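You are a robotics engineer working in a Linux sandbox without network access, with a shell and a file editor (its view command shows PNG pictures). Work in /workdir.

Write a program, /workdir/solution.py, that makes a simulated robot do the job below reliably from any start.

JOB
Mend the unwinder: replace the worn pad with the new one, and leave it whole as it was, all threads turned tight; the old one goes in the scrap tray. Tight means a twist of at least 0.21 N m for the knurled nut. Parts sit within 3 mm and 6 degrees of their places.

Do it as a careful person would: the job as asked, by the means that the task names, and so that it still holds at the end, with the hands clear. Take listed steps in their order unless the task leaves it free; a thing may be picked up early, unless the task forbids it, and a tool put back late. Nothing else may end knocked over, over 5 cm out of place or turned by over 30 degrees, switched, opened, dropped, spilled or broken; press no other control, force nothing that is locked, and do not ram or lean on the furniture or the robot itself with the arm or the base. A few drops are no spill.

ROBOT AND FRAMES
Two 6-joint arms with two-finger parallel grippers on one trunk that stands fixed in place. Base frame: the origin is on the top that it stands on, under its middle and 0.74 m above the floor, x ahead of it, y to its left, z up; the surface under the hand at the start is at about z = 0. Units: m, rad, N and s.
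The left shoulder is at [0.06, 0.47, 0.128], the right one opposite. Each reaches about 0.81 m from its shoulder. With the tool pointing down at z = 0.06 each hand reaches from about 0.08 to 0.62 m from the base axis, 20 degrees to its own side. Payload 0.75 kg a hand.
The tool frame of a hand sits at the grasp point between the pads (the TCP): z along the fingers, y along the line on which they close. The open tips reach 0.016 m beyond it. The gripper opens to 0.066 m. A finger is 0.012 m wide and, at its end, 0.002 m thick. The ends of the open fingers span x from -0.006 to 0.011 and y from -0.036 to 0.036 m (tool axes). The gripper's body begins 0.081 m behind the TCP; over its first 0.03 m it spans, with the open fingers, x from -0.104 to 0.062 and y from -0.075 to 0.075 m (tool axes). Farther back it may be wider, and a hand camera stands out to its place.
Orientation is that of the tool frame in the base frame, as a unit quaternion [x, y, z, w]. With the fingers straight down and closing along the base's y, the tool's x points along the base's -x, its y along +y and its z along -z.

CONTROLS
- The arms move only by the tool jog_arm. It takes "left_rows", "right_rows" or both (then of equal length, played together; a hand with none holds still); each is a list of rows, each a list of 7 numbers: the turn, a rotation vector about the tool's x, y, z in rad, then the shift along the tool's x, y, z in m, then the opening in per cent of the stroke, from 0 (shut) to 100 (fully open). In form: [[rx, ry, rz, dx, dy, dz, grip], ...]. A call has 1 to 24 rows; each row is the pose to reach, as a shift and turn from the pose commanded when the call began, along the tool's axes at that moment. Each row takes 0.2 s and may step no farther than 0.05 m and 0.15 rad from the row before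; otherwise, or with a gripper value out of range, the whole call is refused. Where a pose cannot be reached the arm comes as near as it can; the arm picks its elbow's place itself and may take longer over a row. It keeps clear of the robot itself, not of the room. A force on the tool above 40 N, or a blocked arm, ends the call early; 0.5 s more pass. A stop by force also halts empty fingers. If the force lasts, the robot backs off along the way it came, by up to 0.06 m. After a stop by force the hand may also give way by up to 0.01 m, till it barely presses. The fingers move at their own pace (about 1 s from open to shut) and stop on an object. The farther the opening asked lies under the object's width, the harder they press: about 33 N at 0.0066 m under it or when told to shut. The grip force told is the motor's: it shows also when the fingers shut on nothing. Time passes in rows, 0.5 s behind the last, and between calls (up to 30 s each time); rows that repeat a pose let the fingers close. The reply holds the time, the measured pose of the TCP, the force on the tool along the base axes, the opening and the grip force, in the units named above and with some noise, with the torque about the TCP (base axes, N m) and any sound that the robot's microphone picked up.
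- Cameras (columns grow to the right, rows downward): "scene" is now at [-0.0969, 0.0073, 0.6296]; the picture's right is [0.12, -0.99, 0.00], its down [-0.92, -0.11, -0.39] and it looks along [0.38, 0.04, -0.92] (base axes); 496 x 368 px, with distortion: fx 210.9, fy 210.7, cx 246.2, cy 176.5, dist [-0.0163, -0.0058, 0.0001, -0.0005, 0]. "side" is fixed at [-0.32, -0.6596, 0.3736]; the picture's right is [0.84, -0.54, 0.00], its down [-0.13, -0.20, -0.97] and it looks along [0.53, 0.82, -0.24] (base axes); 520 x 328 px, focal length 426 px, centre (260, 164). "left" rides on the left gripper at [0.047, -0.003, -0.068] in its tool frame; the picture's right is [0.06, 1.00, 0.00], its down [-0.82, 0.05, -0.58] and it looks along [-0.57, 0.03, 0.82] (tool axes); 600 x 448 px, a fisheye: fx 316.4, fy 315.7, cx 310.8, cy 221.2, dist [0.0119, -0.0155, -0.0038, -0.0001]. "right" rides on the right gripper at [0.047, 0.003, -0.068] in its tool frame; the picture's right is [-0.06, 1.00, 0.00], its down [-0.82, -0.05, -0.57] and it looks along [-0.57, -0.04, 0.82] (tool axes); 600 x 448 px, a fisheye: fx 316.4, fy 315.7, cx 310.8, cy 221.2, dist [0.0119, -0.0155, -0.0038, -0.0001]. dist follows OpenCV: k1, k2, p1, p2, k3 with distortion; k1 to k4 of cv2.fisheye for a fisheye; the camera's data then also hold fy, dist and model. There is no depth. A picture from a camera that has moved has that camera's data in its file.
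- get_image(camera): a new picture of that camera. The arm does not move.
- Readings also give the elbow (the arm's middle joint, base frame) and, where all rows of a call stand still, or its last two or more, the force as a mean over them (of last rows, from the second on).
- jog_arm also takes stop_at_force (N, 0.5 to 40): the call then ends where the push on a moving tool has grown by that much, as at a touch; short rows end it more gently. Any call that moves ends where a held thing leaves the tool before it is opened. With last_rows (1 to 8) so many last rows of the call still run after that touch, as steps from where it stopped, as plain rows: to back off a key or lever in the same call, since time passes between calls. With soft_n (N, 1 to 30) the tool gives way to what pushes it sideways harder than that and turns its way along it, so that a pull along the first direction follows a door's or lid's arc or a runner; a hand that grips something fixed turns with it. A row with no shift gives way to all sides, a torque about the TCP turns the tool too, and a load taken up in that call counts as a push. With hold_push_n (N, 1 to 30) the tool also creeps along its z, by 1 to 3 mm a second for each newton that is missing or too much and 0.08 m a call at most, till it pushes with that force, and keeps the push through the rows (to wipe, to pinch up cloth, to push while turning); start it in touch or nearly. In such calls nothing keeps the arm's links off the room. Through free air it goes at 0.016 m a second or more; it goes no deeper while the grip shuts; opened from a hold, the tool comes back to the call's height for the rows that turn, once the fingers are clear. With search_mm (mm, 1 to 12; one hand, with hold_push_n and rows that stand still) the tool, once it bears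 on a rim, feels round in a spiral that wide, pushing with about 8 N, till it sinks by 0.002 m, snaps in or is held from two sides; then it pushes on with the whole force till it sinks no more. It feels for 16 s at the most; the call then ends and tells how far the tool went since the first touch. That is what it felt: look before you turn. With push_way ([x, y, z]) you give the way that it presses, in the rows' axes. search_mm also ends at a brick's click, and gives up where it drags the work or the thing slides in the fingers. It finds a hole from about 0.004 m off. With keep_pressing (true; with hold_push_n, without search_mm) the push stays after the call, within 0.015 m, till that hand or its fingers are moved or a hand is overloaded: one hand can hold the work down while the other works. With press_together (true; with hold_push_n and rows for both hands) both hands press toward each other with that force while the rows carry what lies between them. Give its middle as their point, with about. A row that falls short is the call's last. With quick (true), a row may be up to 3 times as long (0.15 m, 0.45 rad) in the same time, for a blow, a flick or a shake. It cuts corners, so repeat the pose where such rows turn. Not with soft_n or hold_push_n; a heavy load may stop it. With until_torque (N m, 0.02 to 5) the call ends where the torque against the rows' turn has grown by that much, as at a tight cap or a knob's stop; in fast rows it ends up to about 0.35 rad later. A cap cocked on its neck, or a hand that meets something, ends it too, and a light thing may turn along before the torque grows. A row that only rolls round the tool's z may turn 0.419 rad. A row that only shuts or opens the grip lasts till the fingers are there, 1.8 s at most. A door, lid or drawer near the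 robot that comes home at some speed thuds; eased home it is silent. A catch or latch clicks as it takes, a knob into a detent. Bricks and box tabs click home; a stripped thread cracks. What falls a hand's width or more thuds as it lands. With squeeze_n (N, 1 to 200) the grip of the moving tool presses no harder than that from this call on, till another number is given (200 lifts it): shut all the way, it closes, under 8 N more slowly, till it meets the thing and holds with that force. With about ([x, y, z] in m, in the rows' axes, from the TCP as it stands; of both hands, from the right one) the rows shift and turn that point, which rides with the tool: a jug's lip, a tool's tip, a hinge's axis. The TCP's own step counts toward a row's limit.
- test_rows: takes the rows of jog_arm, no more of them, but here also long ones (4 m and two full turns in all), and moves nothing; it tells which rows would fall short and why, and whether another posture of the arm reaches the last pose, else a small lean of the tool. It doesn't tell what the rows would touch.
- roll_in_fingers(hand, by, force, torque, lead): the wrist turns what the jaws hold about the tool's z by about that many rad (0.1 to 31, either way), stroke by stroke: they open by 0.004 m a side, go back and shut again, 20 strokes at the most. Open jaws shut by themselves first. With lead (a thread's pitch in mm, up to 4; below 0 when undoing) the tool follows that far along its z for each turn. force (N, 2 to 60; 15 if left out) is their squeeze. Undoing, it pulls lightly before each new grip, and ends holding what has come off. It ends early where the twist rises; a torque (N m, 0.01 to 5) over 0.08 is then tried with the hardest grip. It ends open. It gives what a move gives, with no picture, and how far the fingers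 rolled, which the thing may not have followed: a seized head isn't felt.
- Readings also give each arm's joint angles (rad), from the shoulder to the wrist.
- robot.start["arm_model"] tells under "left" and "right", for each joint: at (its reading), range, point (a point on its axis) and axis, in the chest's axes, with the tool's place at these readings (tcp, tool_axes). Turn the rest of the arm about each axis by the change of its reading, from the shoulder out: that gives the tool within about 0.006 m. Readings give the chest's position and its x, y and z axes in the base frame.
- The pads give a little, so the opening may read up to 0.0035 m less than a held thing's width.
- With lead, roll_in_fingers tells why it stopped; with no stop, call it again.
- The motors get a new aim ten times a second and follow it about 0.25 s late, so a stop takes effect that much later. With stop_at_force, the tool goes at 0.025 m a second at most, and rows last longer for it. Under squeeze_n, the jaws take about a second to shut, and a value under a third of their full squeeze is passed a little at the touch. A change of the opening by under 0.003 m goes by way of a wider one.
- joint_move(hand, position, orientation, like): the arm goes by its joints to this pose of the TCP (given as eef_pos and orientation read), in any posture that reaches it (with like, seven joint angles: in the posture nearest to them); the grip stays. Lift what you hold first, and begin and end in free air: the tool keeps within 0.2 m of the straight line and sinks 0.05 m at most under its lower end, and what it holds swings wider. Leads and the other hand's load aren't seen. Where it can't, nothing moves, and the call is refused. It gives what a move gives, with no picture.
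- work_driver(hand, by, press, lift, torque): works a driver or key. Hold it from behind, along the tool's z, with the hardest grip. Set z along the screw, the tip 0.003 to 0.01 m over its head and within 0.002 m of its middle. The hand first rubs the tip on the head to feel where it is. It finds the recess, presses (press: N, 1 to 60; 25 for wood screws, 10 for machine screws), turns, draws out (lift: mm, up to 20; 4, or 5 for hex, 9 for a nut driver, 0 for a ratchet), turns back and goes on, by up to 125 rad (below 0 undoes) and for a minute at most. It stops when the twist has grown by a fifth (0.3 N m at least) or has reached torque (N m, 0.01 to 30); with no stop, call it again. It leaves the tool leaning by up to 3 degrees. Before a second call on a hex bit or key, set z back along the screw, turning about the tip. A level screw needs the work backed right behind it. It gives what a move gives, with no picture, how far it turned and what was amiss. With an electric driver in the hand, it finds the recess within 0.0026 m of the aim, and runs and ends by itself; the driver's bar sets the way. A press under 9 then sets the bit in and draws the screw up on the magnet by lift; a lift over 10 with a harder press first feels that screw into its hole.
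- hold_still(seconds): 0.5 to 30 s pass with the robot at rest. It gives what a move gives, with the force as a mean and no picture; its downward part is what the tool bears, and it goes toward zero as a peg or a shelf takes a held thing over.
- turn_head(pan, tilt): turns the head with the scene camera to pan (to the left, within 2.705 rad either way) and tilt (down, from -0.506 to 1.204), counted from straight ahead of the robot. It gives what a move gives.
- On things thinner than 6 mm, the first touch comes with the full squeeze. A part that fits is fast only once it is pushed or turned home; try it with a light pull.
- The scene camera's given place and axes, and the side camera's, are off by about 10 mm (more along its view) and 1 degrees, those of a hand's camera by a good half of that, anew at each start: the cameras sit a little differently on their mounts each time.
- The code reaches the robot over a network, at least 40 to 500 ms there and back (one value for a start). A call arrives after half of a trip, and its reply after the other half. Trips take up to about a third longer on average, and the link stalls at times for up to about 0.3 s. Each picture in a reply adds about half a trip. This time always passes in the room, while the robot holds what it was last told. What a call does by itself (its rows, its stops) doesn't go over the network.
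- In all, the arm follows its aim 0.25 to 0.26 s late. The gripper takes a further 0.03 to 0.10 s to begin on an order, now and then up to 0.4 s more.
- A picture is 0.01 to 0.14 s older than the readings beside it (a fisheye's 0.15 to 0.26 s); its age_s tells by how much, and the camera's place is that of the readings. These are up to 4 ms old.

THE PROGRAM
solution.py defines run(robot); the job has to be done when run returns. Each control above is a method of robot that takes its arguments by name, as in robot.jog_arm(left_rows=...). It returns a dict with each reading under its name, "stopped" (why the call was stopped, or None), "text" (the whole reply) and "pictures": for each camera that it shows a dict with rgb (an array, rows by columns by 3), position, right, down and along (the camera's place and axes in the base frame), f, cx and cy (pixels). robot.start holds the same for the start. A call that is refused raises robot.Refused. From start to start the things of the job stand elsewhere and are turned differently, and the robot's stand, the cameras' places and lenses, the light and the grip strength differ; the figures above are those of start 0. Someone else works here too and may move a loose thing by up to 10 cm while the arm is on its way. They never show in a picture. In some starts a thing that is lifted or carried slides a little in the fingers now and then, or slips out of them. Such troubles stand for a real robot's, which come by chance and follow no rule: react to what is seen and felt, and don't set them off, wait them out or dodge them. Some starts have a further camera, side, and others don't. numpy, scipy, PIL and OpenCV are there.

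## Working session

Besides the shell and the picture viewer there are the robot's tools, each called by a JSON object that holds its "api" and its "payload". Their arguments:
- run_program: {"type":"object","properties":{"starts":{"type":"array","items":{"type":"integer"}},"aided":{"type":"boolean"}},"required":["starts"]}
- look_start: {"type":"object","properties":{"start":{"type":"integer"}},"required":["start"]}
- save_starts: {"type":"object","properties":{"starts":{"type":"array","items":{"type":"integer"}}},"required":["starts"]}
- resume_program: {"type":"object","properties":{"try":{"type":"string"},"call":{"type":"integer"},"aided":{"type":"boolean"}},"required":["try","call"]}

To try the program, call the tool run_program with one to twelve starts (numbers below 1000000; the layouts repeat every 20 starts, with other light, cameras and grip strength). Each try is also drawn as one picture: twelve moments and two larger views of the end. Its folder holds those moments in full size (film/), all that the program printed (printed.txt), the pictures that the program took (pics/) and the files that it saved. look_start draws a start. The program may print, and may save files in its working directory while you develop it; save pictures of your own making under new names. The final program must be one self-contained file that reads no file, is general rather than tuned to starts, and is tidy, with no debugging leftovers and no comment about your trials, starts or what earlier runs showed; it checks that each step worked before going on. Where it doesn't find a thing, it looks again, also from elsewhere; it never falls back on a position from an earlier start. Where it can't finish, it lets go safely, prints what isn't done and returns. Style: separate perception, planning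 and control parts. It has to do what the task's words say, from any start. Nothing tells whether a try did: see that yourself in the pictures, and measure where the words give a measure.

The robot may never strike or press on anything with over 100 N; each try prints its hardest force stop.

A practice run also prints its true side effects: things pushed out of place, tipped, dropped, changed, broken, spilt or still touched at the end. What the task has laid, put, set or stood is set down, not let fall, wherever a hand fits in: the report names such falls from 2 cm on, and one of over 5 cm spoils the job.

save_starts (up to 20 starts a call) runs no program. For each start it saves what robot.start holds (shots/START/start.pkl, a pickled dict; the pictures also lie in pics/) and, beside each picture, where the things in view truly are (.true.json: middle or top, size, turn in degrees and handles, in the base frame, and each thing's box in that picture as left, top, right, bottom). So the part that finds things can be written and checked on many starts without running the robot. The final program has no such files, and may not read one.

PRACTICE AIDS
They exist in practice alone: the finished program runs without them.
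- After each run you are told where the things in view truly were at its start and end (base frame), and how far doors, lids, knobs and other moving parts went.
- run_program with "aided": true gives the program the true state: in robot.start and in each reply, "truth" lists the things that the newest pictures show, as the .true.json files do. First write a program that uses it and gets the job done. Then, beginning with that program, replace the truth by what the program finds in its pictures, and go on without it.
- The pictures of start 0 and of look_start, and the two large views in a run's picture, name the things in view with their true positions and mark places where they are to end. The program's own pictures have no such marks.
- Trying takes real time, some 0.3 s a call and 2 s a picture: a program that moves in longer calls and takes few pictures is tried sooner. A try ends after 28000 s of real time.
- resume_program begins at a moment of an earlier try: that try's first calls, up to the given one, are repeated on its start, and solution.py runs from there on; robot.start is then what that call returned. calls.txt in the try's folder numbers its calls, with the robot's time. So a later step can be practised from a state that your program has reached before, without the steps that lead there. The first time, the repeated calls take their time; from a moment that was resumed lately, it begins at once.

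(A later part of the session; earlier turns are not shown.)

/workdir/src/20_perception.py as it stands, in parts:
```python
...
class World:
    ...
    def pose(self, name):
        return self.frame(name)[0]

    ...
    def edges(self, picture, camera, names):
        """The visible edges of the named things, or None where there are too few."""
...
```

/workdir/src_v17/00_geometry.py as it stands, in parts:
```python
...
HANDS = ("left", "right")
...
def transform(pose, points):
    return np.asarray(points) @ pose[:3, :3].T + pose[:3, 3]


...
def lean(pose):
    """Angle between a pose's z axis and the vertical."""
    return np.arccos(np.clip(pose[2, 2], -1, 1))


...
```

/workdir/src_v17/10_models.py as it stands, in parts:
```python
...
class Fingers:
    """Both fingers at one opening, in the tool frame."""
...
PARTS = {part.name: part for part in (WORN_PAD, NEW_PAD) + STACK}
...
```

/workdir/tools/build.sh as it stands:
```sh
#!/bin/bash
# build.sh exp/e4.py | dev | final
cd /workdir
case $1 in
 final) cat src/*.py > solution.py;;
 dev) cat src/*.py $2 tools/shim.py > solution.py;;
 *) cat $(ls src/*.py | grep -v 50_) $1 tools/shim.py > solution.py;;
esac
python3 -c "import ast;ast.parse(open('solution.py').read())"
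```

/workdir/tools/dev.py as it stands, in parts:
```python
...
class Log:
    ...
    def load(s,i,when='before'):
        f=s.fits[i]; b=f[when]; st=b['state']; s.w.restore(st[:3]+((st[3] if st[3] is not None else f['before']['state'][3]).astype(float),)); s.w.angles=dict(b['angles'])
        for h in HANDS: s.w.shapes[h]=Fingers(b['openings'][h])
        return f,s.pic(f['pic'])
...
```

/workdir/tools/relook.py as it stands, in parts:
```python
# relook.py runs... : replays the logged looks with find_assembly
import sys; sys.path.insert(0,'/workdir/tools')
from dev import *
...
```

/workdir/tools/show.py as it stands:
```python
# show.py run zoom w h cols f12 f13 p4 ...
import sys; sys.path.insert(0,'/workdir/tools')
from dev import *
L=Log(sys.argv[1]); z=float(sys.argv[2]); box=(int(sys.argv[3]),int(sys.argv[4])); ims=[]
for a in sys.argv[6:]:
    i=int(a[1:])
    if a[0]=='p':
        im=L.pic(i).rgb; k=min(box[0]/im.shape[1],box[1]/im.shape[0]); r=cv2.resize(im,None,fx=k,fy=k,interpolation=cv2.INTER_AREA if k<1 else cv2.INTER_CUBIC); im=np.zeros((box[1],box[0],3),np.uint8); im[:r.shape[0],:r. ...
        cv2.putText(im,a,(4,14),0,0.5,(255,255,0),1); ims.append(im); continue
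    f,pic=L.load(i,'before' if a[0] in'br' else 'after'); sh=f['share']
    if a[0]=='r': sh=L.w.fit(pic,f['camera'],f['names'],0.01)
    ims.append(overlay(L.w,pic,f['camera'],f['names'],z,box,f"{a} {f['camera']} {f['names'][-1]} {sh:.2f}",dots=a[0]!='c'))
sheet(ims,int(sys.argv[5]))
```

```bash
cd /workdir && for d in runs/024_*/; do echo $d $(grep "unwinder++++++" $d/trace.txt | head -14 | awk '{printf "%s:%s(%s) ",substr($3,1,1),$6,$9}'); grep -h "right tray share" $d/trace.txt | cut -c1-120; done
```

```text
runs/024_start107/ s:0.89(0.7) s:0.91(0.5) l:0.92(6.3) l:0.92(0.3) l:0.94(0.3) r:0.74(1.9) r:0.89(0.2) r:0.15(0.0) r:0.14(0.0) r:0.89(1.3) l:0.93(0.2) r:0.89(0.1)
    f117 p41 right tray share 0.98 moved 21.7 3.2 mid [184.9, -268.7, 12.5] tilt [0.0, 0.0] true ([190.0, -270.0, 13.0],
    f118 p42 right tray share 1.00 moved 6.2 1.0 mid [184.7, -270.6, 12.5] tilt [0.0, 0.0] true ([190.0, -270.0, 13.0], 
runs/024_start200/ s:0.96(1.5) s:0.96(0.6) l:0.93(4.4) l:0.92(0.4) l:0.90(0.3) r:0.89(2.4) r:0.89(0.1) r:0.23(2.2) r:0.24(0.0) r:0.89(0.3) l:0.92(0.1) r:0.89(0.1)
runs/024_start201/ s:0.97(0.3) s:0.97(0.4) l:0.94(2.2) l:0.95(0.3) l:0.87(0.2) r:0.89(4.0) r:0.90(0.2) r:0.86(0.2) l:0.94(0.1) r:0.85(0.1)
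runs/024_start202/ s:0.93(0.8) s:0.94(0.3) l:0.92(2.3) l:0.92(0.4) l:0.90(0.0) r:0.86(4.0) r:0.87(0.1) r:0.19(0.0) r:0.20(0.0) r:0.91(0.2) l:0.92(0.2) r:0.91(0.1)
    f78 p26 right tray share 1.00 moved 4.9 1.1 mid [292.3, -224.0, 12.5] tilt [0.0, 0.0] true ([290.0, -220.0, 13.0], 0
    f79 p27 right tray share 0.95 moved 2.7 1.1 mid [294.2, -223.0, 12.5] tilt [0.0, 0.0] true ([290.0, -220.0, 13.0], 0
runs/024_start203/ s:0.96(0.7) s:0.96(0.3) l:0.93(6.9) l:0.95(0.1) l:0.89(0.2) r:0.92(1.3) r:0.92(0.1) r:0.90(0.3) l:0.91(0.2) r:0.90(0.2)
    f21 p17 right tray share 0.92 moved 14.9 1.8 mid [193.7, -321.4, 12.5] tilt [0.0, 0.0] true ([190.0, -320.0, 13.0], 
    f22 p18 right tray share 0.94 moved 6.4 0.3 mid [192.6, -315.9, 12.5] tilt [0.0, 0.0] true ([190.0, -320.0, 13.0], 0
runs/024_start204/ s:0.91(0.2) s:0.90(0.8) l:0.93(5.1) l:0.93(0.0) l:0.91(0.6) r:0.88(3.5) r:0.88(0.1) r:0.16(0.0) r:0.19(0.0) r:0.92(0.3) l:0.91(0.1) r:0.92(0.2)
    f23 p17 right tray share 1.00 moved 4.3 0.6 mid [387.9, -224.0, 12.5] tilt [0.0, 0.0] true ([390.0, -220.0, 13.0], 0
    f24 p18 right tray share 1.00 moved 1.4 0.2 mid [388.2, -223.7, 12.5] tilt [0.0, 0.0] true ([390.0, -220.0, 13.0], 0
runs/024_start205/ s:0.92(0.6) s:0.93(0.7) l:0.92(4.8) l:0.92(0.3) l:0.92(0.2) r:0.89(1.4) r:0.88(0.4) r:0.11(0.0) r:0.11(0.0) r:0.88(0.2) l:0.94(0.3) r:0.85(0.2)
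    f34 p17 right tray share 1.00 moved 8.3 0.8 mid [291.2, -225.4, 12.5] tilt [0.0, 0.0] true ([290.0, -220.0, 13.0], 0
    f35 p18 right tray share 1.00 moved 1.0 0.2 mid [291.8, -225.8, 12.5] tilt [0.0, 0.0] true ([290.0, -220.0, 13.0], 0
runs/024_start206/ s:0.88(1.0) s:0.89(1.4) s:0.39(2.4) s:0.42(0.0) l:0.92(2.7) l:0.93(0.3) l:0.91(0.8) r:0.93(4.8) r:0.93(0.2) r:0.87(0.2) l:0.93(0.6) r:0.90(0.1)
    f42 p20 right tray share 0.99 moved 4.9 0.9 mid [384.9, -216.3, 12.5] tilt [0.0, 0.0] true ([390.0, -220.0, 13.0], 0
    f43 p21 right tray share 0.94 moved 2.7 0.4 mid [384.0, -217.6, 12.5] tilt [0.0, 0.0] true ([390.0, -220.0, 13.0], 0
runs/024_start207/ s:0.98(0.4) s:0.98(0.2) l:0.88(5.6) l:0.88(0.0) l:0.89(0.2) r:0.90(1.4) r:0.91(0.1) r:0.90(0.3) l:0.90(0.1) r:0.91(0.1)
runs/024_start208/ s:0.98(0.2) s:0.98(0.3) l:0.89(3.4) l:0.88(0.1) l:0.14(0.0) l:0.19(0.0) l:0.91(0.2) r:0.93(2.3) r:0.92(0.2) r:0.90(0.5) l:0.92(0.2) r:0.90(0.1)
    f23 p17 right tray share 0.98 moved 7.8 0.9 mid [189.3, -321.8, 12.5] tilt [0.0, 0.0] true ([190.0, -320.0, 13.0], 0
    f24 p18 right tray share 0.93 moved 1.3 0.7 mid [191.1, -320.3, 12.5] tilt [0.0, 0.0] true ([190.0, -320.0, 13.0], 0
runs/024_start209/ s:0.95(0.8) s:0.95(0.6) l:0.93(4.1) l:0.93(0.3) l:0.91(0.1) r:0.89(1.4) r:0.91(0.1) r:0.89(0.3) l:0.90(0.1) r:0.91(0.0)
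    f32 p17 right tray share 1.00 moved 6.1 0.8 mid [289.5, -224.2, 12.5] tilt [0.0, 0.0] true ([290.0, -220.0, 13.0], 0
    f33 p18 right tray share 0.96 moved 2.3 0.4 mid [290.1, -223.9, 12.5] tilt [0.0, 0.0] true ([290.0, -220.0, 13.0], 0
runs/024_start210/ s:0.94(4.2) s:0.94(0.8) l:0.92(3.0) l:0.91(0.2) l:0.93(0.1) r:0.88(2.7) r:0.88(0.1) r:0.14(0.0) r:0.14(0.0) r:0.89(0.1) l:0.93(0.1) r:0.90(0.0)
```

```bash
cd /workdir && mkdir -p src_v18 && cp src/*.py src_v18/ && tools/build.sh dev
```

```text
(no output)
```

{"api": "run_program", "payload": {"starts": [107,211,212,213,214,215,216,217,218,219,220,221], "aided": true}}

```text
start 107: the program ran to its end; ended at 938 s after 507 calls; force stops 0; side effects: none; picture: runs/025_start107/film.png
truly, at the start (base frame, m): new pad middle [0.133, 0.128, 0.005], turned -119.0 degrees; spool platter middle [0.14, 0.0, 0.055], turned -90.0 degrees; sticker roll middle [0.14, 0.0, 0.06], turned -90.0 degrees; top flange middle [0.14, 0.0, 0.089], turned -90.0 degrees; spacer sleeve middle [0.14, 0.0, 0.108], turned -90.0 degrees; knurled nut middle [0.14, 0.0, 0.125], turned -90.0 degrees; pad tray top [0.19, -0.27, 0.004], turned -90.0 degrees; unwinder leaflet middle [0.397, 0.17, 0.133], turned -105.0 degrees; scrap tray middle [0.19, -0.27, 0.013], turned -90.0 degrees
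truly, at the end (base frame, m): new pad middle [0.14, -0.001, 0.031], turned -111.0 degrees; spool platter middle [0.14, 0.001, 0.055], turned -85.0 degrees; sticker roll middle [0.14, 0.0, 0.06], turned -94.0 degrees; top flange middle [0.14, 0.0, 0.089], turned -88.0 degrees; spacer sleeve middle [0.14, -0.001, 0.108], turned -86.0 degrees; knurled nut middle [0.14, 0.0, 0.125], turned 19.0 degrees; worn pad middle [0.195, -0.266, 0.009], turned -167.0 degrees; pad tray top [0.193, -0.268, 0.004], turned -90.0 degrees; scrap tray middle [0.193, -0.268, 0.013], turned -90.0 degrees; unwinder leaflet middle [0.397, 0.17, 0.133], turned -105.0 degrees
The nut is tight, at about 0.38 N m.
The unwinder is mended, and the worn pad is in the scrap tray.

start 211: the program ran to its end; ended at 299 s after 170 calls; force stops 0; side effects: none; picture: runs/025_start211/film.png
truly, at the start (base frame, m): new pad middle [0.095, 0.258, 0.005], turned 84.0 degrees; spool platter middle [0.14, 0.05, 0.055], turned -90.0 degrees; sticker roll middle [0.14, 0.05, 0.06], turned -90.0 degrees; top flange middle [0.14, 0.05, 0.089], turned -90.0 degrees; spacer sleeve middle [0.14, 0.05, 0.108], turned -90.0 degrees; knurled nut middle [0.14, 0.05, 0.125], turned -90.0 degrees; pad tray top [0.19, -0.22, 0.004], turned -90.0 degrees; unwinder leaflet middle [0.442, 0.175, 0.133], turned -96.0 degrees; scrap tray middle [0.19, -0.22, 0.013], turned -90.0 degrees
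truly, at the end (base frame, m): new pad middle [0.095, 0.258, 0.005], turned 84.0 degrees; spool platter middle [0.14, 0.05, 0.055], turned -90.0 degrees; sticker roll middle [0.14, 0.05, 0.06], turned -90.0 degrees; top flange middle [0.271, 0.375, 0.01], turned -35.0 degrees; spacer sleeve middle [0.245, 0.269, 0.009], turned -59.0 degrees; knurled nut middle [0.221, 0.194, 0.009], turned 75.0 degrees; pad tray top [0.19, -0.22, 0.004], turned -90.0 degrees; scrap tray middle [0.19, -0.22, 0.013], turned -90.0 degrees; unwinder leaflet middle [0.442, 0.175, 0.133], turned -96.0 degrees
Trying again: the flange does not stand upright on the table.
Trying again: no hand can get at the flange.
Trying again: no hand can get at the flange.
Trying again: no hand can get at the flange.
Trying again: no hand can get at the flange.
Trying again: no hand can get at the flange.
Trying again: no hand can get at the flange.
Trying again: no hand can get at the flange.
Trying again: no hand can get at the flange.
Trying again: no hand can get at the flange.
Traceback (most recent call last):
  File "solution.py", line 1913, in run
    job.carry_out(*steps[0][1:])
    ~~~~~~~~~~~~~^^^^^^^^^^^^^^^
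  File "solution.py", line 1890, in carry_out
    raise Failure("no try at it worked")
<run_path>.Failure: no try at it worked

Stopped: no try at it worked. Not done: take off the flange; take off the roll; take off the platter; put the worn pad in the scrap tray; put on the new pad; put on the platter; put on the roll; put on the flange; put on the sleeve; put on the nut; check the scrap tray and take the hands away.

start 212: the program ran to its end; ended at 1033 s after 552 calls; force stops 0; side effects: none; picture: runs/025_start212/film.png
truly, at the start (base frame, m): new pad middle [0.189, 0.238, 0.005], turned -89.0 degrees; spool platter middle [0.19, 0.0, 0.055], turned -90.0 degrees; sticker roll middle [0.19, 0.0, 0.06], turned -90.0 degrees; top flange middle [0.19, 0.0, 0.089], turned -90.0 degrees; spacer sleeve middle [0.19, 0.0, 0.108], turned -90.0 degrees; knurled nut middle [0.19, 0.0, 0.125], turned -90.0 degrees; pad tray top [0.24, -0.27, 0.004], turned -90.0 degrees; unwinder leaflet middle [0.481, 0.059, 0.133], turned -86.0 degrees; scrap tray middle [0.24, -0.27, 0.013], turned -90.0 degrees
truly, at the end (base frame, m): new pad middle [0.19, 0.0, 0.031], turned -93.0 degrees; spool platter middle [0.19, 0.001, 0.055], turned -91.0 degrees; sticker roll middle [0.19, 0.0, 0.06], turned -90.0 degrees; top flange middle [0.19, -0.001, 0.089], turned -89.0 degrees; spacer sleeve middle [0.19, 0.0, 0.108], turned -90.0 degrees; knurled nut middle [0.19, 0.0, 0.125], turned 26.0 degrees; worn pad middle [0.24, -0.269, 0.009], turned -165.0 degrees; pad tray top [0.24, -0.27, 0.004], turned -90.0 degrees; scrap tray middle [0.24, -0.27, 0.013], turned -90.0 degrees
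Trying again: the new pad is not where it was.
Trying again: the new pad is not where it was.
The nut is tight, at about 0.37 N m.
The unwinder is mended, and the worn pad is in the scrap tray.

start 213: the program ran to its end; ended at 930 s after 522 calls; force stops 0; side effects: none; picture: runs/025_start213/film.png
truly, at the start (base frame, m): new pad middle [0.033, 0.165, 0.005], turned 26.0 degrees; spool platter middle [0.24, 0.05, 0.055], turned -90.0 degrees; sticker roll middle [0.24, 0.05, 0.06], turned -90.0 degrees; top flange middle [0.24, 0.05, 0.089], turned -90.0 degrees; spacer sleeve middle [0.24, 0.05, 0.108], turned -90.0 degrees; knurled nut middle [0.24, 0.05, 0.125], turned -90.0 degrees; pad tray top [0.29, -0.22, 0.004], turned -90.0 degrees; unwinder leaflet middle [0.497, 0.15, 0.133], turned -106.0 degrees; scrap tray middle [0.29, -0.22, 0.013], turned -90.0 degrees
truly, at the end (base frame, m): new pad middle [0.24, 0.05, 0.031], turned 68.0 degrees; spool platter middle [0.24, 0.051, 0.055], turned -98.0 degrees; sticker roll middle [0.239, 0.05, 0.06], turned -83.0 degrees; top flange middle [0.241, 0.05, 0.089], turned -90.0 degrees; spacer sleeve middle [0.24, 0.049, 0.108], turned -91.0 degrees; knurled nut middle [0.24, 0.05, 0.125], turned 32.0 degrees; worn pad middle [0.296, -0.216, 0.009], turned -164.0 degrees; pad tray top [0.292, -0.219, 0.004], turned -90.0 degrees; scrap tray middle [0.292, -0.219, 0.013], turned -90.0 degrees
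The nut is tight, at about 0.37 N m.
The unwinder is mended, and the worn pad is in the scrap tray.

start 214: the program ran to its end; ended at 968 s after 496 calls; force stops 0; side effects: none; picture: runs/025_start214/film.png
truly, at the start (base frame, m): new pad middle [0.104, 0.179, 0.005], turned -51.0 degrees; spool platter middle [0.14, 0.05, 0.055], turned -90.0 degrees; sticker roll middle [0.14, 0.05, 0.06], turned -90.0 degrees; top flange middle [0.14, 0.05, 0.089], turned -90.0 degrees; spacer sleeve middle [0.14, 0.05, 0.108], turned -90.0 degrees; knurled nut middle [0.14, 0.05, 0.125], turned -90.0 degrees; pad tray top [0.19, -0.22, 0.004], turned -90.0 degrees; unwinder leaflet middle [0.355, 0.21, 0.133], turned -94.0 degrees; scrap tray middle [0.19, -0.22, 0.013], turned -90.0 degrees
truly, at the end (base frame, m): new pad middle [0.14, 0.05, 0.031], turned -93.0 degrees; spool platter middle [0.14, 0.05, 0.055], turned -77.0 degrees; sticker roll middle [0.14, 0.05, 0.06], turned -90.0 degrees; top flange middle [0.14, 0.049, 0.089], turned -88.0 degrees; spacer sleeve middle [0.14, 0.05, 0.108], turned -88.0 degrees; knurled nut middle [0.14, 0.05, 0.125], turned 22.0 degrees; worn pad middle [0.191, -0.219, 0.009], turned -168.0 degrees; pad tray top [0.19, -0.22, 0.004], turned -90.0 degrees; unwinder leaflet middle [0.355, 0.21, 0.133], turned -94.0 degrees; scrap tray middle [0.19, -0.22, 0.013], turned -90.0 degrees
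The nut is tight, at about 0.39 N m.
The unwinder is mended, and the worn pad is in the scrap tray.

start 215: the program ran to its end; ended at 995 s after 562 calls; force stops 0; side effects: none; picture: runs/025_start215/film.png
truly, at the start (base frame, m): new pad middle [0.282, 0.169, 0.005], turned 85.0 degrees; spool platter middle [0.34, 0.05, 0.055], turned -90.0 degrees; sticker roll middle [0.34, 0.05, 0.06], turned -90.0 degrees; top flange middle [0.34, 0.05, 0.089], turned -90.0 degrees; spacer sleeve middle [0.34, 0.05, 0.108], turned -90.0 degrees; knurled nut middle [0.34, 0.05, 0.125], turned -90.0 degrees; pad tray top [0.39, -0.22, 0.004], turned -90.0 degrees; scrap tray middle [0.39, -0.22, 0.013], turned -90.0 degrees; unwinder leaflet middle [0.605, 0.163, 0.133], turned -100.0 degrees
truly, at the end (base frame, m): new pad middle [0.34, 0.05, 0.031], turned 71.0 degrees; spool platter middle [0.34, 0.05, 0.055], turned -91.0 degrees; sticker roll middle [0.341, 0.049, 0.06], turned -93.0 degrees; top flange middle [0.341, 0.05, 0.089], turned -91.0 degrees; spacer sleeve middle [0.34, 0.05, 0.108], turned -92.0 degrees; knurled nut middle [0.34, 0.05, 0.125], turned 10.0 degrees; worn pad middle [0.389, -0.22, 0.009], turned -152.0 degrees; pad tray top [0.39, -0.22, 0.004], turned -90.0 degrees; scrap tray middle [0.39, -0.22, 0.013], turned -90.0 degrees
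Trying again: the left hand was stopped (stopped in row 21 (left hand): the held thing left the tool; the commanded pose is now the measured one).
Trying again: the roll is no longer under the hand.
The nut is tight, at about 0.36 N m.
The unwinder is mended, and the worn pad is in the scrap tray.

start 216: the program ran to its end; ended at 1138 s after 650 calls; force stops 0; side effects: none; picture: runs/025_start216/film.png
truly, at the start (base frame, m): new pad middle [0.175, 0.139, 0.005], turned -52.0 degrees; spool platter middle [0.34, 0.05, 0.055], turned -90.0 degrees; sticker roll middle [0.34, 0.05, 0.06], turned -90.0 degrees; top flange middle [0.34, 0.05, 0.089], turned -90.0 degrees; spacer sleeve middle [0.34, 0.05, 0.108], turned -90.0 degrees; knurled nut middle [0.34, 0.05, 0.125], turned -90.0 degrees; pad tray top [0.39, -0.22, 0.004], turned -90.0 degrees; unwinder leaflet middle [0.516, 0.122, 0.133], turned -94.0 degrees; scrap tray middle [0.39, -0.22, 0.013], turned -90.0 degrees
truly, at the end (base frame, m): new pad middle [0.34, 0.05, 0.031], turned -70.0 degrees; spool platter middle [0.34, 0.05, 0.055], turned -153.0 degrees; sticker roll middle [0.34, 0.049, 0.06], turned -101.0 degrees; top flange middle [0.34, 0.051, 0.089], turned -91.0 degrees; spacer sleeve middle [0.34, 0.05, 0.108], turned -91.0 degrees; knurled nut middle [0.34, 0.05, 0.125], turned 13.0 degrees; worn pad middle [0.392, -0.218, 0.009], turned -153.0 degrees; pad tray top [0.391, -0.219, 0.004], turned -90.0 degrees; scrap tray middle [0.391, -0.219, 0.013], turned -90.0 degrees
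Trying again: the platter is not seen in the fingers.
Trying again: the platter lay askew in the fingers.
Trying again: the roll is no longer under the hand.
The nut is tight, at about 0.37 N m.
The unwinder is mended, and the worn pad is in the scrap tray.

start 217: the program ran to its end; ended at 882 s after 526 calls; force stops 0; side effects: none; picture: runs/025_start217/film.png
truly, at the start (base frame, m): new pad middle [0.152, 0.191, 0.005], turned 129.0 degrees; spool platter middle [0.14, 0.05, 0.055], turned -90.0 degrees; sticker roll middle [0.14, 0.05, 0.06], turned -90.0 degrees; top flange middle [0.14, 0.05, 0.089], turned -90.0 degrees; spacer sleeve middle [0.14, 0.05, 0.108], turned -90.0 degrees; knurled nut middle [0.14, 0.05, 0.125], turned -90.0 degrees; pad tray top [0.19, -0.22, 0.004], turned -90.0 degrees; unwinder leaflet middle [0.438, -0.024, 0.133], turned -80.0 degrees; scrap tray middle [0.19, -0.22, 0.013], turned -90.0 degrees
truly, at the end (base frame, m): new pad middle [0.14, 0.049, 0.031], turned 131.0 degrees; spool platter middle [0.14, 0.051, 0.055], turned -88.0 degrees; sticker roll middle [0.14, 0.05, 0.06], turned -92.0 degrees; top flange middle [0.14, 0.049, 0.089], turned -89.0 degrees; spacer sleeve middle [0.14, 0.049, 0.108], turned -89.0 degrees; knurled nut middle [0.14, 0.05, 0.125], turned 23.0 degrees; worn pad middle [0.19, -0.218, 0.009], turned -168.0 degrees; pad tray top [0.19, -0.22, 0.004], turned -90.0 degrees; scrap tray middle [0.19, -0.22, 0.013], turned -90.0 degrees
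The nut is tight, at about 0.41 N m.
The unwinder is mended, and the worn pad is in the scrap tray.

start 218: the program ran to its end; ended at 1006 s after 489 calls; force stops 0; side effects: none; picture: runs/025_start218/film.png
truly, at the start (base frame, m): new pad middle [0.149, 0.061, 0.005], turned -139.0 degrees; spool platter middle [0.24, 0.05, 0.055], turned -90.0 degrees; sticker roll middle [0.24, 0.05, 0.06], turned -90.0 degrees; top flange middle [0.24, 0.05, 0.089], turned -90.0 degrees; spacer sleeve middle [0.24, 0.05, 0.108], turned -90.0 degrees; knurled nut middle [0.24, 0.05, 0.125], turned -90.0 degrees; pad tray top [0.29, -0.22, 0.004], turned -90.0 degrees; scrap tray middle [0.29, -0.22, 0.013], turned -90.0 degrees; unwinder leaflet middle [0.489, 0.046, 0.133], turned -80.0 degrees
truly, at the end (base frame, m): new pad middle [0.24, 0.049, 0.031], turned -170.0 degrees; spool platter middle [0.24, 0.051, 0.055], turned -103.0 degrees; sticker roll middle [0.241, 0.05, 0.06], turned -89.0 degrees; top flange middle [0.24, 0.05, 0.089], turned -91.0 degrees; spacer sleeve middle [0.24, 0.049, 0.108], turned -91.0 degrees; knurled nut middle [0.24, 0.05, 0.125], turned 82.0 degrees; worn pad middle [0.291, -0.222, 0.009], turned -162.0 degrees; pad tray top [0.29, -0.222, 0.004], turned -90.0 degrees; scrap tray middle [0.29, -0.222, 0.013], turned -90.0 degrees
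The nut is tight, at about 0.38 N m.
The unwinder is mended, and the worn pad is in the scrap tray.

start 219: the program ran to its end; ended at 897 s after 523 calls; force stops 0; side effects: none; picture: runs/025_start219/film.png
truly, at the start (base frame, m): new pad middle [0.171, 0.131, 0.005], turned -106.0 degrees; spool platter middle [0.19, 0.0, 0.055], turned -90.0 degrees; sticker roll middle [0.19, 0.0, 0.06], turned -90.0 degrees; top flange middle [0.19, 0.0, 0.089], turned -90.0 degrees; spacer sleeve middle [0.19, 0.0, 0.108], turned -90.0 degrees; knurled nut middle [0.19, 0.0, 0.125], turned -90.0 degrees; pad tray top [0.24, -0.27, 0.004], turned -90.0 degrees; unwinder leaflet middle [0.474, 0.011, 0.133], turned -96.0 degrees; scrap tray middle [0.24, -0.27, 0.013], turned -90.0 degrees
truly, at the end (base frame, m): new pad middle [0.19, -0.001, 0.031], turned -97.0 degrees; spool platter middle [0.191, 0.0, 0.055], turned -76.0 degrees; sticker roll middle [0.191, 0.0, 0.06], turned -88.0 degrees; top flange middle [0.19, 0.0, 0.089], turned -89.0 degrees; spacer sleeve middle [0.19, 0.0, 0.108], turned -75.0 degrees; knurled nut middle [0.19, 0.0, 0.125], turned 17.0 degrees; worn pad middle [0.238, -0.268, 0.009], turned -165.0 degrees; pad tray top [0.24, -0.27, 0.004], turned -90.0 degrees; scrap tray middle [0.24, -0.27, 0.013], turned -90.0 degrees
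Trying again: the sleeve is no longer under the hand.
The nut is tight, at about 0.39 N m.
The unwinder is mended, and the worn pad is in the scrap tray.

start 220: the program ran to its end; ended at 862 s after 500 calls; force stops 0; side effects: none; picture: runs/025_start220/film.png
truly, at the start (base frame, m): new pad middle [0.171, 0.25, 0.005], turned 139.0 degrees; spool platter middle [0.14, 0.05, 0.055], turned -90.0 degrees; sticker roll middle [0.14, 0.05, 0.06], turned -90.0 degrees; top flange middle [0.14, 0.05, 0.089], turned -90.0 degrees; spacer sleeve middle [0.14, 0.05, 0.108], turned -90.0 degrees; knurled nut middle [0.14, 0.05, 0.125], turned -90.0 degrees; pad tray top [0.19, -0.22, 0.004], turned -90.0 degrees; unwinder leaflet middle [0.403, 0.018, 0.133], turned -86.0 degrees; scrap tray middle [0.19, -0.22, 0.013], turned -90.0 degrees
truly, at the end (base frame, m): new pad middle [0.14, 0.05, 0.031], turned 167.0 degrees; spool platter middle [0.14, 0.051, 0.055], turned -90.0 degrees; sticker roll middle [0.14, 0.05, 0.06], turned -92.0 degrees; top flange middle [0.14, 0.049, 0.089], turned -84.0 degrees; spacer sleeve middle [0.14, 0.05, 0.108], turned -89.0 degrees; knurled nut middle [0.14, 0.05, 0.125], turned 21.0 degrees; worn pad middle [0.191, -0.216, 0.009], turned -171.0 degrees; pad tray top [0.191, -0.219, 0.004], turned -90.0 degrees; scrap tray middle [0.191, -0.219, 0.013], turned -90.0 degrees
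The nut is tight, at about 0.37 N m.
The unwinder is mended, and the worn pad is in the scrap tray.

start 221: the program ran to its end; ended at 1118 s after 534 calls; force stops 0; side effects: none; picture: runs/025_start221/film.png
truly, at the start (base frame, m): new pad middle [0.131, 0.257, 0.005], turned 63.0 degrees; spool platter middle [0.14, 0.05, 0.055], turned -90.0 degrees; sticker roll middle [0.14, 0.05, 0.06], turned -90.0 degrees; top flange middle [0.14, 0.05, 0.089], turned -90.0 degrees; spacer sleeve middle [0.14, 0.05, 0.108], turned -90.0 degrees; knurled nut middle [0.14, 0.05, 0.125], turned -90.0 degrees; pad tray top [0.19, -0.22, 0.004], turned -90.0 degrees; unwinder leaflet middle [0.396, 0.11, 0.133], turned -101.0 degrees; scrap tray middle [0.19, -0.22, 0.013], turned -90.0 degrees
truly, at the end (base frame, m): new pad middle [0.14, 0.049, 0.031], turned 118.0 degrees; spool platter middle [0.14, 0.049, 0.055], turned -89.0 degrees; sticker roll middle [0.14, 0.049, 0.06], turned -93.0 degrees; top flange middle [0.14, 0.049, 0.089], turned -83.0 degrees; spacer sleeve middle [0.14, 0.05, 0.108], turned -79.0 degrees; knurled nut middle [0.14, 0.05, 0.125], turned -68.0 degrees; worn pad middle [0.189, -0.22, 0.009], turned -170.0 degrees; pad tray top [0.19, -0.22, 0.004], turned -90.0 degrees; scrap tray middle [0.19, -0.22, 0.013], turned -90.0 degrees
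The nut is tight, at about 0.40 N m.
The unwinder is mended, and the worn pad is in the scrap tray.
```

```bash
cd /workdir; awk '/== park flange/{f=1} f{print; n++} n>75{exit}' runs/025_start211/trace.txt | cut -c1-170
```

```text
== park flange
#138 picture p38 scene
#139 t=250.0  left 19 at [267.4, 373.5, 64.6] yaw -24.4 lean 1.3 open 28.7 F [3.0, 0.5, -2.0] Mz -0.12
#140 picture p39 left
    f113 p39 left flange share 0.62 moved 0.1 0.1 mid [263.3, 374.9, 47.6] tilt [0.7, 0.9] true ([269.0, 373.0, 48.0], 1)
    f114 p39 left flange share 0.63 moved 1.1 0.1 mid [263.3, 374.9, 47.6] tilt [0.7, 0.9] true ([269.0, 373.0, 48.0], 1)
    f115 p39 left flange share 0.63 moved 7.1 0.1 mid [263.2, 374.9, 47.5] tilt [0.7, 0.9] true ([269.0, 373.0, 48.0], 1)
    f116 p39 left flange share 0.62 moved 2.2 11.4 mid [263.3, 374.9, 47.6] tilt [0.8, 0.8] true ([269.0, 373.0, 48.0], 1)
    f117 p39 left flange share 0.44 moved 0.0 0.0 mid [263.0, 374.9, 40.6] tilt [11.1, -3.7] true ([269.0, 373.0, 48.0], 1)
    f118 p39 left flange share 0.21 moved 0.0 0.0 mid [263.5, 374.8, 46.5] tilt [-9.7, 5.7] true ([269.0, 373.0, 48.0], 1)
    f119 p39 left flange share 0.30 moved 0.0 0.0 mid [263.5, 374.7, 40.5] tilt [-9.7, 5.7] true ([269.0, 373.0, 48.0], 1)
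    f120 p39 left flange share 0.29 moved 0.0 0.0 mid [262.9, 375.1, 46.7] tilt [21.0, -8.3] true ([269.0, 373.0, 48.0], 1)
    f121 p39 left flange share 0.27 moved 0.0 0.0 mid [262.9, 375.0, 40.7] tilt [21.0, -8.3] true ([269.0, 373.0, 48.0], 1)
    f122 p39 left flange share 0.26 moved 0.0 0.0 mid [263.7, 374.8, 46.5] tilt [-19.7, 10.2] true ([269.0, 373.0, 48.0], 1)
    f123 p39 left flange share 0.24 moved 0.0 0.0 mid [263.7, 374.6, 40.5] tilt [-19.7, 10.2] true ([269.0, 373.0, 48.0], 1)
#141 t=255.0  left 6 at [264.9, 375.4, 36.9] yaw -24.4 lean 0.4 open 28.7 F [-1.6, 1.3, -2.5] Mz -0.06
#142 t=256.8  left 6 at [268.5, 375.0, 26.0] yaw -24.4 lean 0.2 open 28.7 F [-1.3, 1.2, -3.0] Mz -0.03
#143 t=258.2  left 3 at [268.8, 374.8, 26.5] yaw -24.4 lean 0.2 open 39.5 F [-1.4, 1.0, -2.0] Mz -0.04
#144 t=260.4  left 8 at [270.5, 373.3, 79.4] yaw -24.4 lean 1.0 open 39.5 F [-2.1, 2.2, 0.4] Mz -0.07
#145 picture p40 left
    f124 p40 left flange share 0.79 moved 1.0 0.3 mid [264.7, 376.3, 9.5] tilt [0.0, 0.0] true ([271.0, 375.0, 10.0], 0)
    f125 p40 left flange share 0.78 moved 3.8 0.4 mid [265.8, 375.6, 9.5] tilt [0.0, 0.0] true ([271.0, 375.0, 10.0], 0)
    f126 p40 left flange share 0.90 moved 15.0 1.8 mid [272.4, 373.2, 9.5] tilt [0.0, 0.0] true ([271.0, 375.0, 10.0], 0)
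!! Mishap the flange does not stand upright on the table
== recover flange
== search flange 
#146 t=263.9  left 10 at [190.0, 411.1, 167.8] yaw -24.1 lean 5.9 open 39.5 F [-2.2, -1.0, -0.6] Mz 0.08
#147 picture p41 left
    f127 p41 left flange share 0.76 moved 15.8 2.2 mid [264.8, 376.3, 9.5] tilt [0.0, 0.0] true ([271.0, 375.0, 10.0], 0)
    f128 p41 left flange share 0.95 moved 11.7 0.4 mid [270.6, 373.6, 9.5] tilt [0.0, 0.0] true ([271.0, 375.0, 10.0], 0)
== pick_up flange table
!! Mishap no hand can get at the flange
== recover flange
== search flange 
#148 t=266.2  left 6 at [188.3, 410.7, 169.3] yaw -24.6 lean 5.5 open 39.5 F [-1.0, 1.6, -1.2] Mz -0.05
#149 picture p42 left
    f129 p42 left flange share 0.39 moved 0.0 0.0 mid [282.0, 369.0, 9.5] tilt [0.0, 0.0] true ([271.0, 375.0, 10.0], 0)
    f130 p42 left flange share 0.95 moved 12.9 0.1 mid [273.2, 372.5, 9.5] tilt [0.0, 0.0] true ([271.0, 375.0, 10.0], 0)
== pick_up flange table
!! Mishap no hand can get at the flange
== recover flange
== search flange 
#150 t=268.6  left 6 at [192.1, 409.8, 170.0] yaw -24.9 lean 5.9 open 39.5 F [3.0, 1.2, 0.6] Mz -0.1
#151 picture p43 left
    f131 p43 left flange share 0.23 moved 0.0 0.0 mid [285.0, 369.0, 9.5] tilt [0.0, 0.0] true ([271.0, 375.0, 10.0], 0)
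    f132 p43 left flange share 0.94 moved 12.3 0.1 mid [275.7, 371.6, 9.5] tilt [0.0, 0.0] true ([271.0, 375.0, 10.0], 0)
== pick_up flange table
!! Mishap no hand can get at the flange
== recover flange
== search flange 
#152 t=270.9  left 6 at [193.6, 408.1, 169.9] yaw -24.3 lean 5.7 open 39.5 F [-2.0, 0.4, 0.0] Mz 0.08
#153 picture p44 left
    f133 p44 left flange share 0.23 moved 0.0 0.0 mid [288.0, 369.0, 9.5] tilt [0.0, 0.0] true ([271.0, 375.0, 10.0], 0)
    f134 p44 left flange share 0.95 moved 12.6 0.2 mid [278.5, 371.3, 9.5] tilt [0.0, 0.0] true ([271.0, 375.0, 10.0], 0)
== pick_up flange table
!! Mishap no hand can get at the flange
== recover flange
== search flange 
#154 t=273.2  left 6 at [196.1, 408.0, 170.4] yaw -24.5 lean 5.6 open 39.5 F [2.1, 1.8, 0.7] Mz -0.09
#155 picture p45 left
    f135 p45 left flange share 0.23 moved 0.0 0.0 mid [291.0, 366.0, 9.5] tilt [0.0, 0.0] true ([271.0, 375.0, 10.0], 0)
    f136 p45 left flange share 0.95 moved 13.2 0.1 mid [280.5, 369.5, 9.5] tilt [0.0, 0.0] true ([271.0, 375.0, 10.0], 0)
== pick_up flange table
!! Mishap no hand can get at the flange
== recover flange
== search flange 
#156 t=275.6  left 6 at [198.3, 406.7, 170.6] yaw -24.4 lean 5.9 open 39.5 F [-0.9, 2.2, -0.2] Mz -0.11
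#157 picture p46 left
    f137 p46 left flange share 0.23 moved 0.0 0.0 mid [291.0, 366.0, 9.5] tilt [0.0, 0.0] true ([271.0, 375.0, 10.0], 0)
    f138 p46 left flange share 0.95 moved 11.4 0.0 mid [282.5, 369.9, 9.5] tilt [0.0, 0.0] true ([271.0, 375.0, 10.0], 0)
== pick_up flange table
!! Mishap no hand can get at the flange
== recover flange
== search flange 
#158 t=278.0  left 6 at [200.9, 406.0, 168.4] yaw -24.5 lean 5.1 open 39.5 F [-0.5, -2.4, -3.0] Mz 0.06
#159 picture p47 left
```

```bash
cd /workdir && python3 tools/show.py 025_start211 1.5 640 480 3 f124 f126 c126 f127 f128 c128
```

```text
(no output)
```

View /workdir/view/a.png

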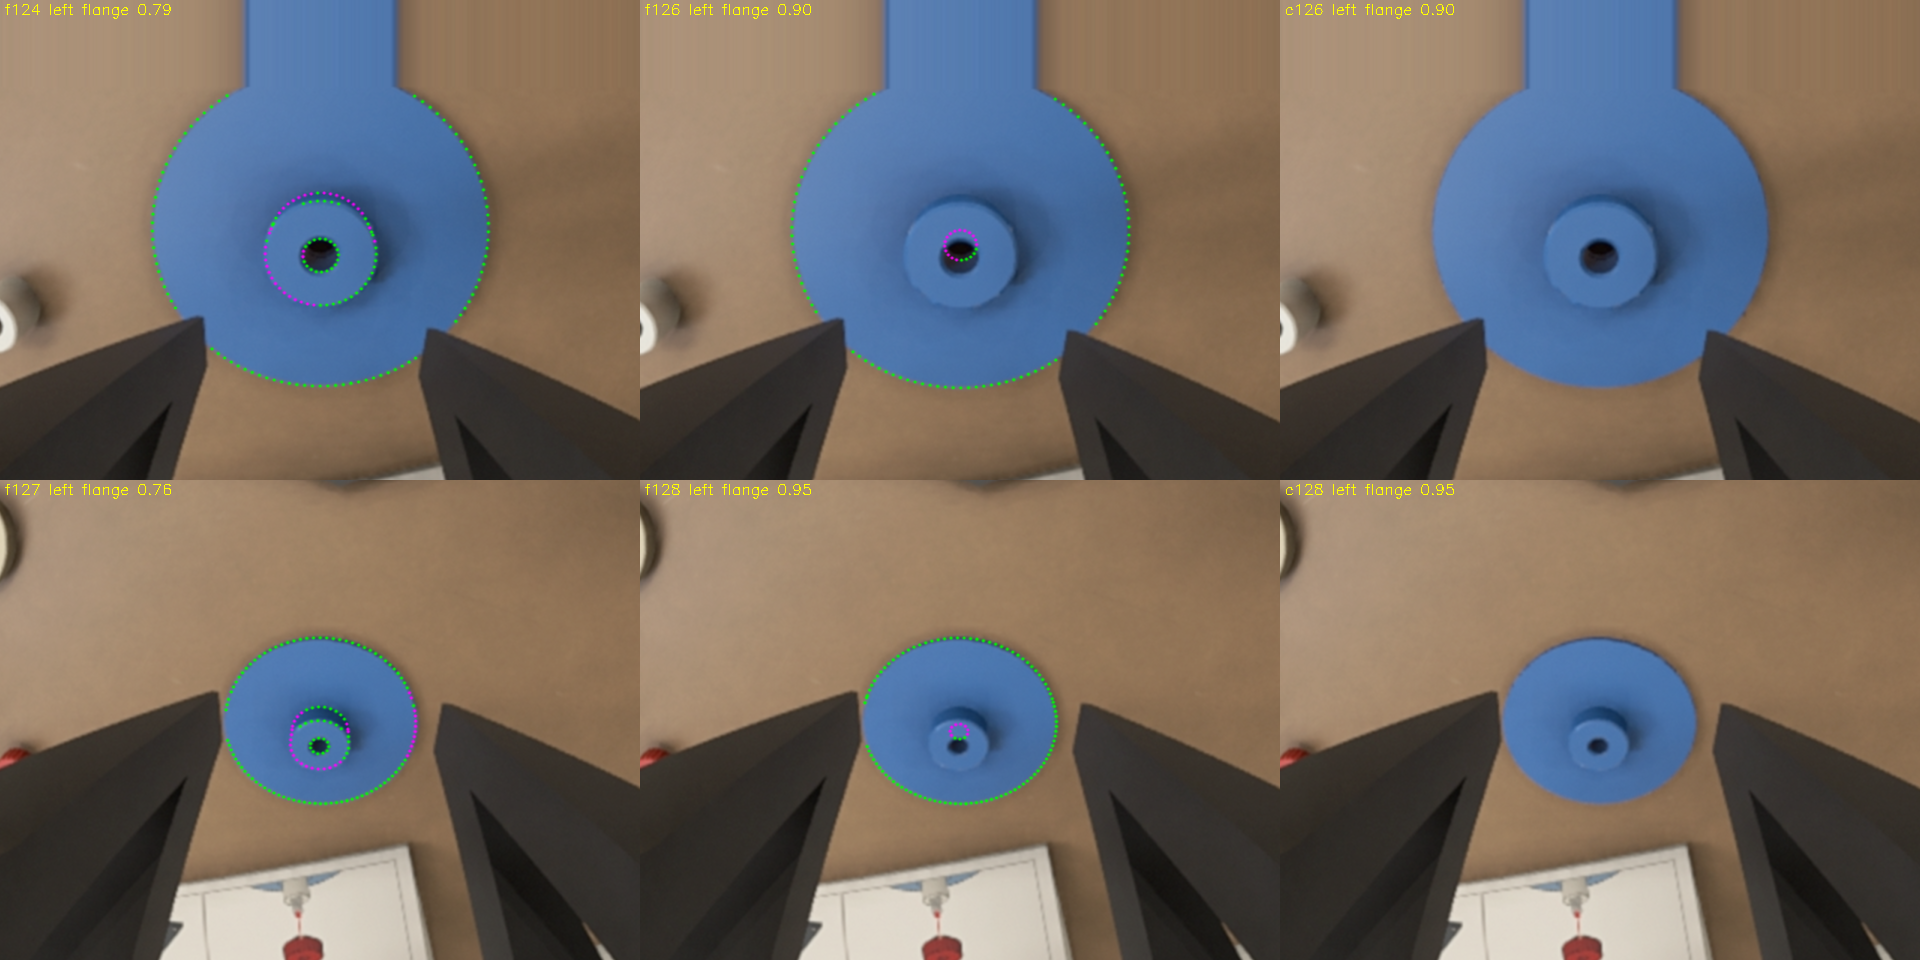

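```bash
cd /workdir && cat > tools/rank.py <<'E'
# rank.py runs... : gathers the logged groups of guesses for loose and held parts
import sys,itertools; sys.path.insert(0,'/workdir/tools')
from dev import *
from multiprocessing import Pool
TN={'nut':'knurled nut','sleeve':'spacer sleeve','flange':'top flange','roll':'sticker roll','platter':'spool platter'}
def one(run):
    try: L=Log(run)
    except Exception as e: return []
    w=L.w; out=[]
    for (p,n),g in itertools.groupby(enumerate(L.fits),lambda t:(t[1]['pic'],tuple(t[1]['names']))):
        g=list(g)
        if len(g)<2 or len(n)!=1 or n[0] not in PARTS or p is None: continue
        tr=[t for t in (L.L['pics'][p]['truth'] or []) if t['name']==TN.get(n[0],n[0])]
        pic=L.pic(p); H=[]
        for i,f in g:
            if f['share']<0.45: continue
            b=f['after']; w.offsets,w.locals,w.parents=(dict(x) for x in b['state'][:3]); w.angles=dict(b['angles'])
            for h in HANDS: w.shapes[h]=Fingers(b['openings'][h])
            e=w.edges(pic,f['camera'],f['names']); P=w.pose(n[0])
            if e is None: continue
            H.append(dict(i=i,share=f['share'],total=e.weights.sum(),tilt=np.degrees(lean(P)),mid=transform(P,[0,0,PARTS[n[0]].solid.height/2]),parent=w.parents[n[0]],tilt0=np.degrees(lean(f['before']['state'][1][n[0]]))))
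        if H: out.append(dict(run=run,pic=p,name=n[0],camera=g[0][1]['camera'],H=H,truth=(tr[0]['centre'],tr[0]['tilt']) if tr else None))
    return out
with Pool(2) as p: R=sum(p.map(one,sys.argv[1:],1),[])
pickle.dump(R,open('/tmp/rank.pkl','wb')); print(len(R))
E
time OMP_NUM_THREADS=1 python3 tools/rank.py $(cd runs; ls -d 01[6-9]_*/log.pkl 02*/log.pkl | xargs -n1 dirname)
cat > /tmp/r.py <<'E'
import pickle,numpy as np
R=pickle.load(open('/tmp/rank.pkl','rb'))
R=[r for r in R if r['H'][0]['parent'] is None]
print(len(R),'loose groups; with a fallen guess over .5:',sum(any(h['tilt0']>.1 and h['share']>.5 for h in r['H']) for r in R))
for r in R:
    up=[h for h in r['H'] if h['tilt0']<.1]; fa=[h for h in r['H'] if h['tilt0']>=.1]
    if not fa: continue
    b=max(fa,key=lambda h:h['share']); u=max(up,key=lambda h:h['share']) if up else None
    if b['share']<.6 or (u and b['share']<u['share']+.0): continue
    print(r['run'],r['pic'],r['name'],r['camera'][0],'true',r['truth'] and r['truth'][1],'| up',u and f"{u['share']:.2f} {u['total']:.0f} ev {u['total']*(u['share']-.4):.0f}",f"| fallen {b['tilt']:.0f} {b['share']:.2f} {b['total']:.0f} ev {b['total']*(b['share']-.5):.0f}")
E
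python3 /tmp/r.py | head -90
```

```text
730
244 loose groups; with a fallen guess over .5: 46
021_start12 23 nut l true 90 | up None | fallen 90 0.93 56 ev 24
021_start12 24 nut l true 90 | up None | fallen 90 0.89 95 ev 37
021_start12 51 flange l true 6 | up 0.62 145 ev 32 | fallen 6 0.93 141 ev 60
021_start12 65 roll l true 13 | up 0.48 96 ev 8 | fallen 12 0.96 94 ev 44
021_start12 87 worn pad r true 24 | up 0.51 50 ev 6 | fallen 24 0.64 59 ev 8
021_start12 88 worn pad r true 24 | up None | fallen 27 0.69 85 ev 16
021_start12 117 platter r true 5 | up 0.74 170 ev 57 | fallen 5 0.89 164 ev 64
021_start6 35 sleeve l true 0 | up None | fallen 5 0.86 38 ev 13
021_start6 36 sleeve l true 0 | up None | fallen 35 0.60 35 ev 4
021_start9 22 nut l true 180 | up 0.78 39 ev 15 | fallen 180 0.95 57 ev 26
021_start9 23 nut l true 180 | up 0.77 42 ev 16 | fallen 180 0.92 60 ev 25
021_start9 24 nut l true 180 | up 0.72 42 ev 13 | fallen 180 0.92 60 ev 25
021_start9 25 nut l true 180 | up 0.72 42 ev 13 | fallen 180 0.90 60 ev 24
021_start9 56 roll l true 169 | up 0.59 104 ev 20 | fallen 10 0.96 102 ev 47
021_start9 70 platter l true 12 | up None | fallen 10 0.85 145 ev 51
021_start9 86 worn pad l true 180 | up 0.61 58 ev 12 | fallen 4 0.73 55 ev 13
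021_start9 93 worn pad l true 180 | up 0.73 66 ev 22 | fallen 5 0.84 66 ev 22
025_start211 40 flange l true 0 | up 0.79 162 ev 63 | fallen 180 0.90 104 ev 42
025_start211 41 flange l true 0 | up 0.76 140 ev 51 | fallen 180 0.95 106 ev 47
025_start211 42 flange l true 0 | up None | fallen 180 0.95 112 ev 50
025_start211 43 flange l true 0 | up None | fallen 180 0.94 109 ev 48
025_start211 44 flange l true 0 | up None | fallen 180 0.95 111 ev 50
025_start211 45 flange l true 0 | up None | fallen 180 0.95 105 ev 47
025_start211 46 flange l true 0 | up None | fallen 180 0.95 111 ev 50
025_start211 47 flange l true 0 | up None | fallen 180 0.95 112 ev 50
025_start211 48 flange l true 0 | up None | fallen 180 0.95 108 ev 48
025_start211 49 flange l true 0 | up None | fallen 180 0.95 112 ev 50
real	0m11.775s
user	0m20.309s
sys	0m1.334s
```

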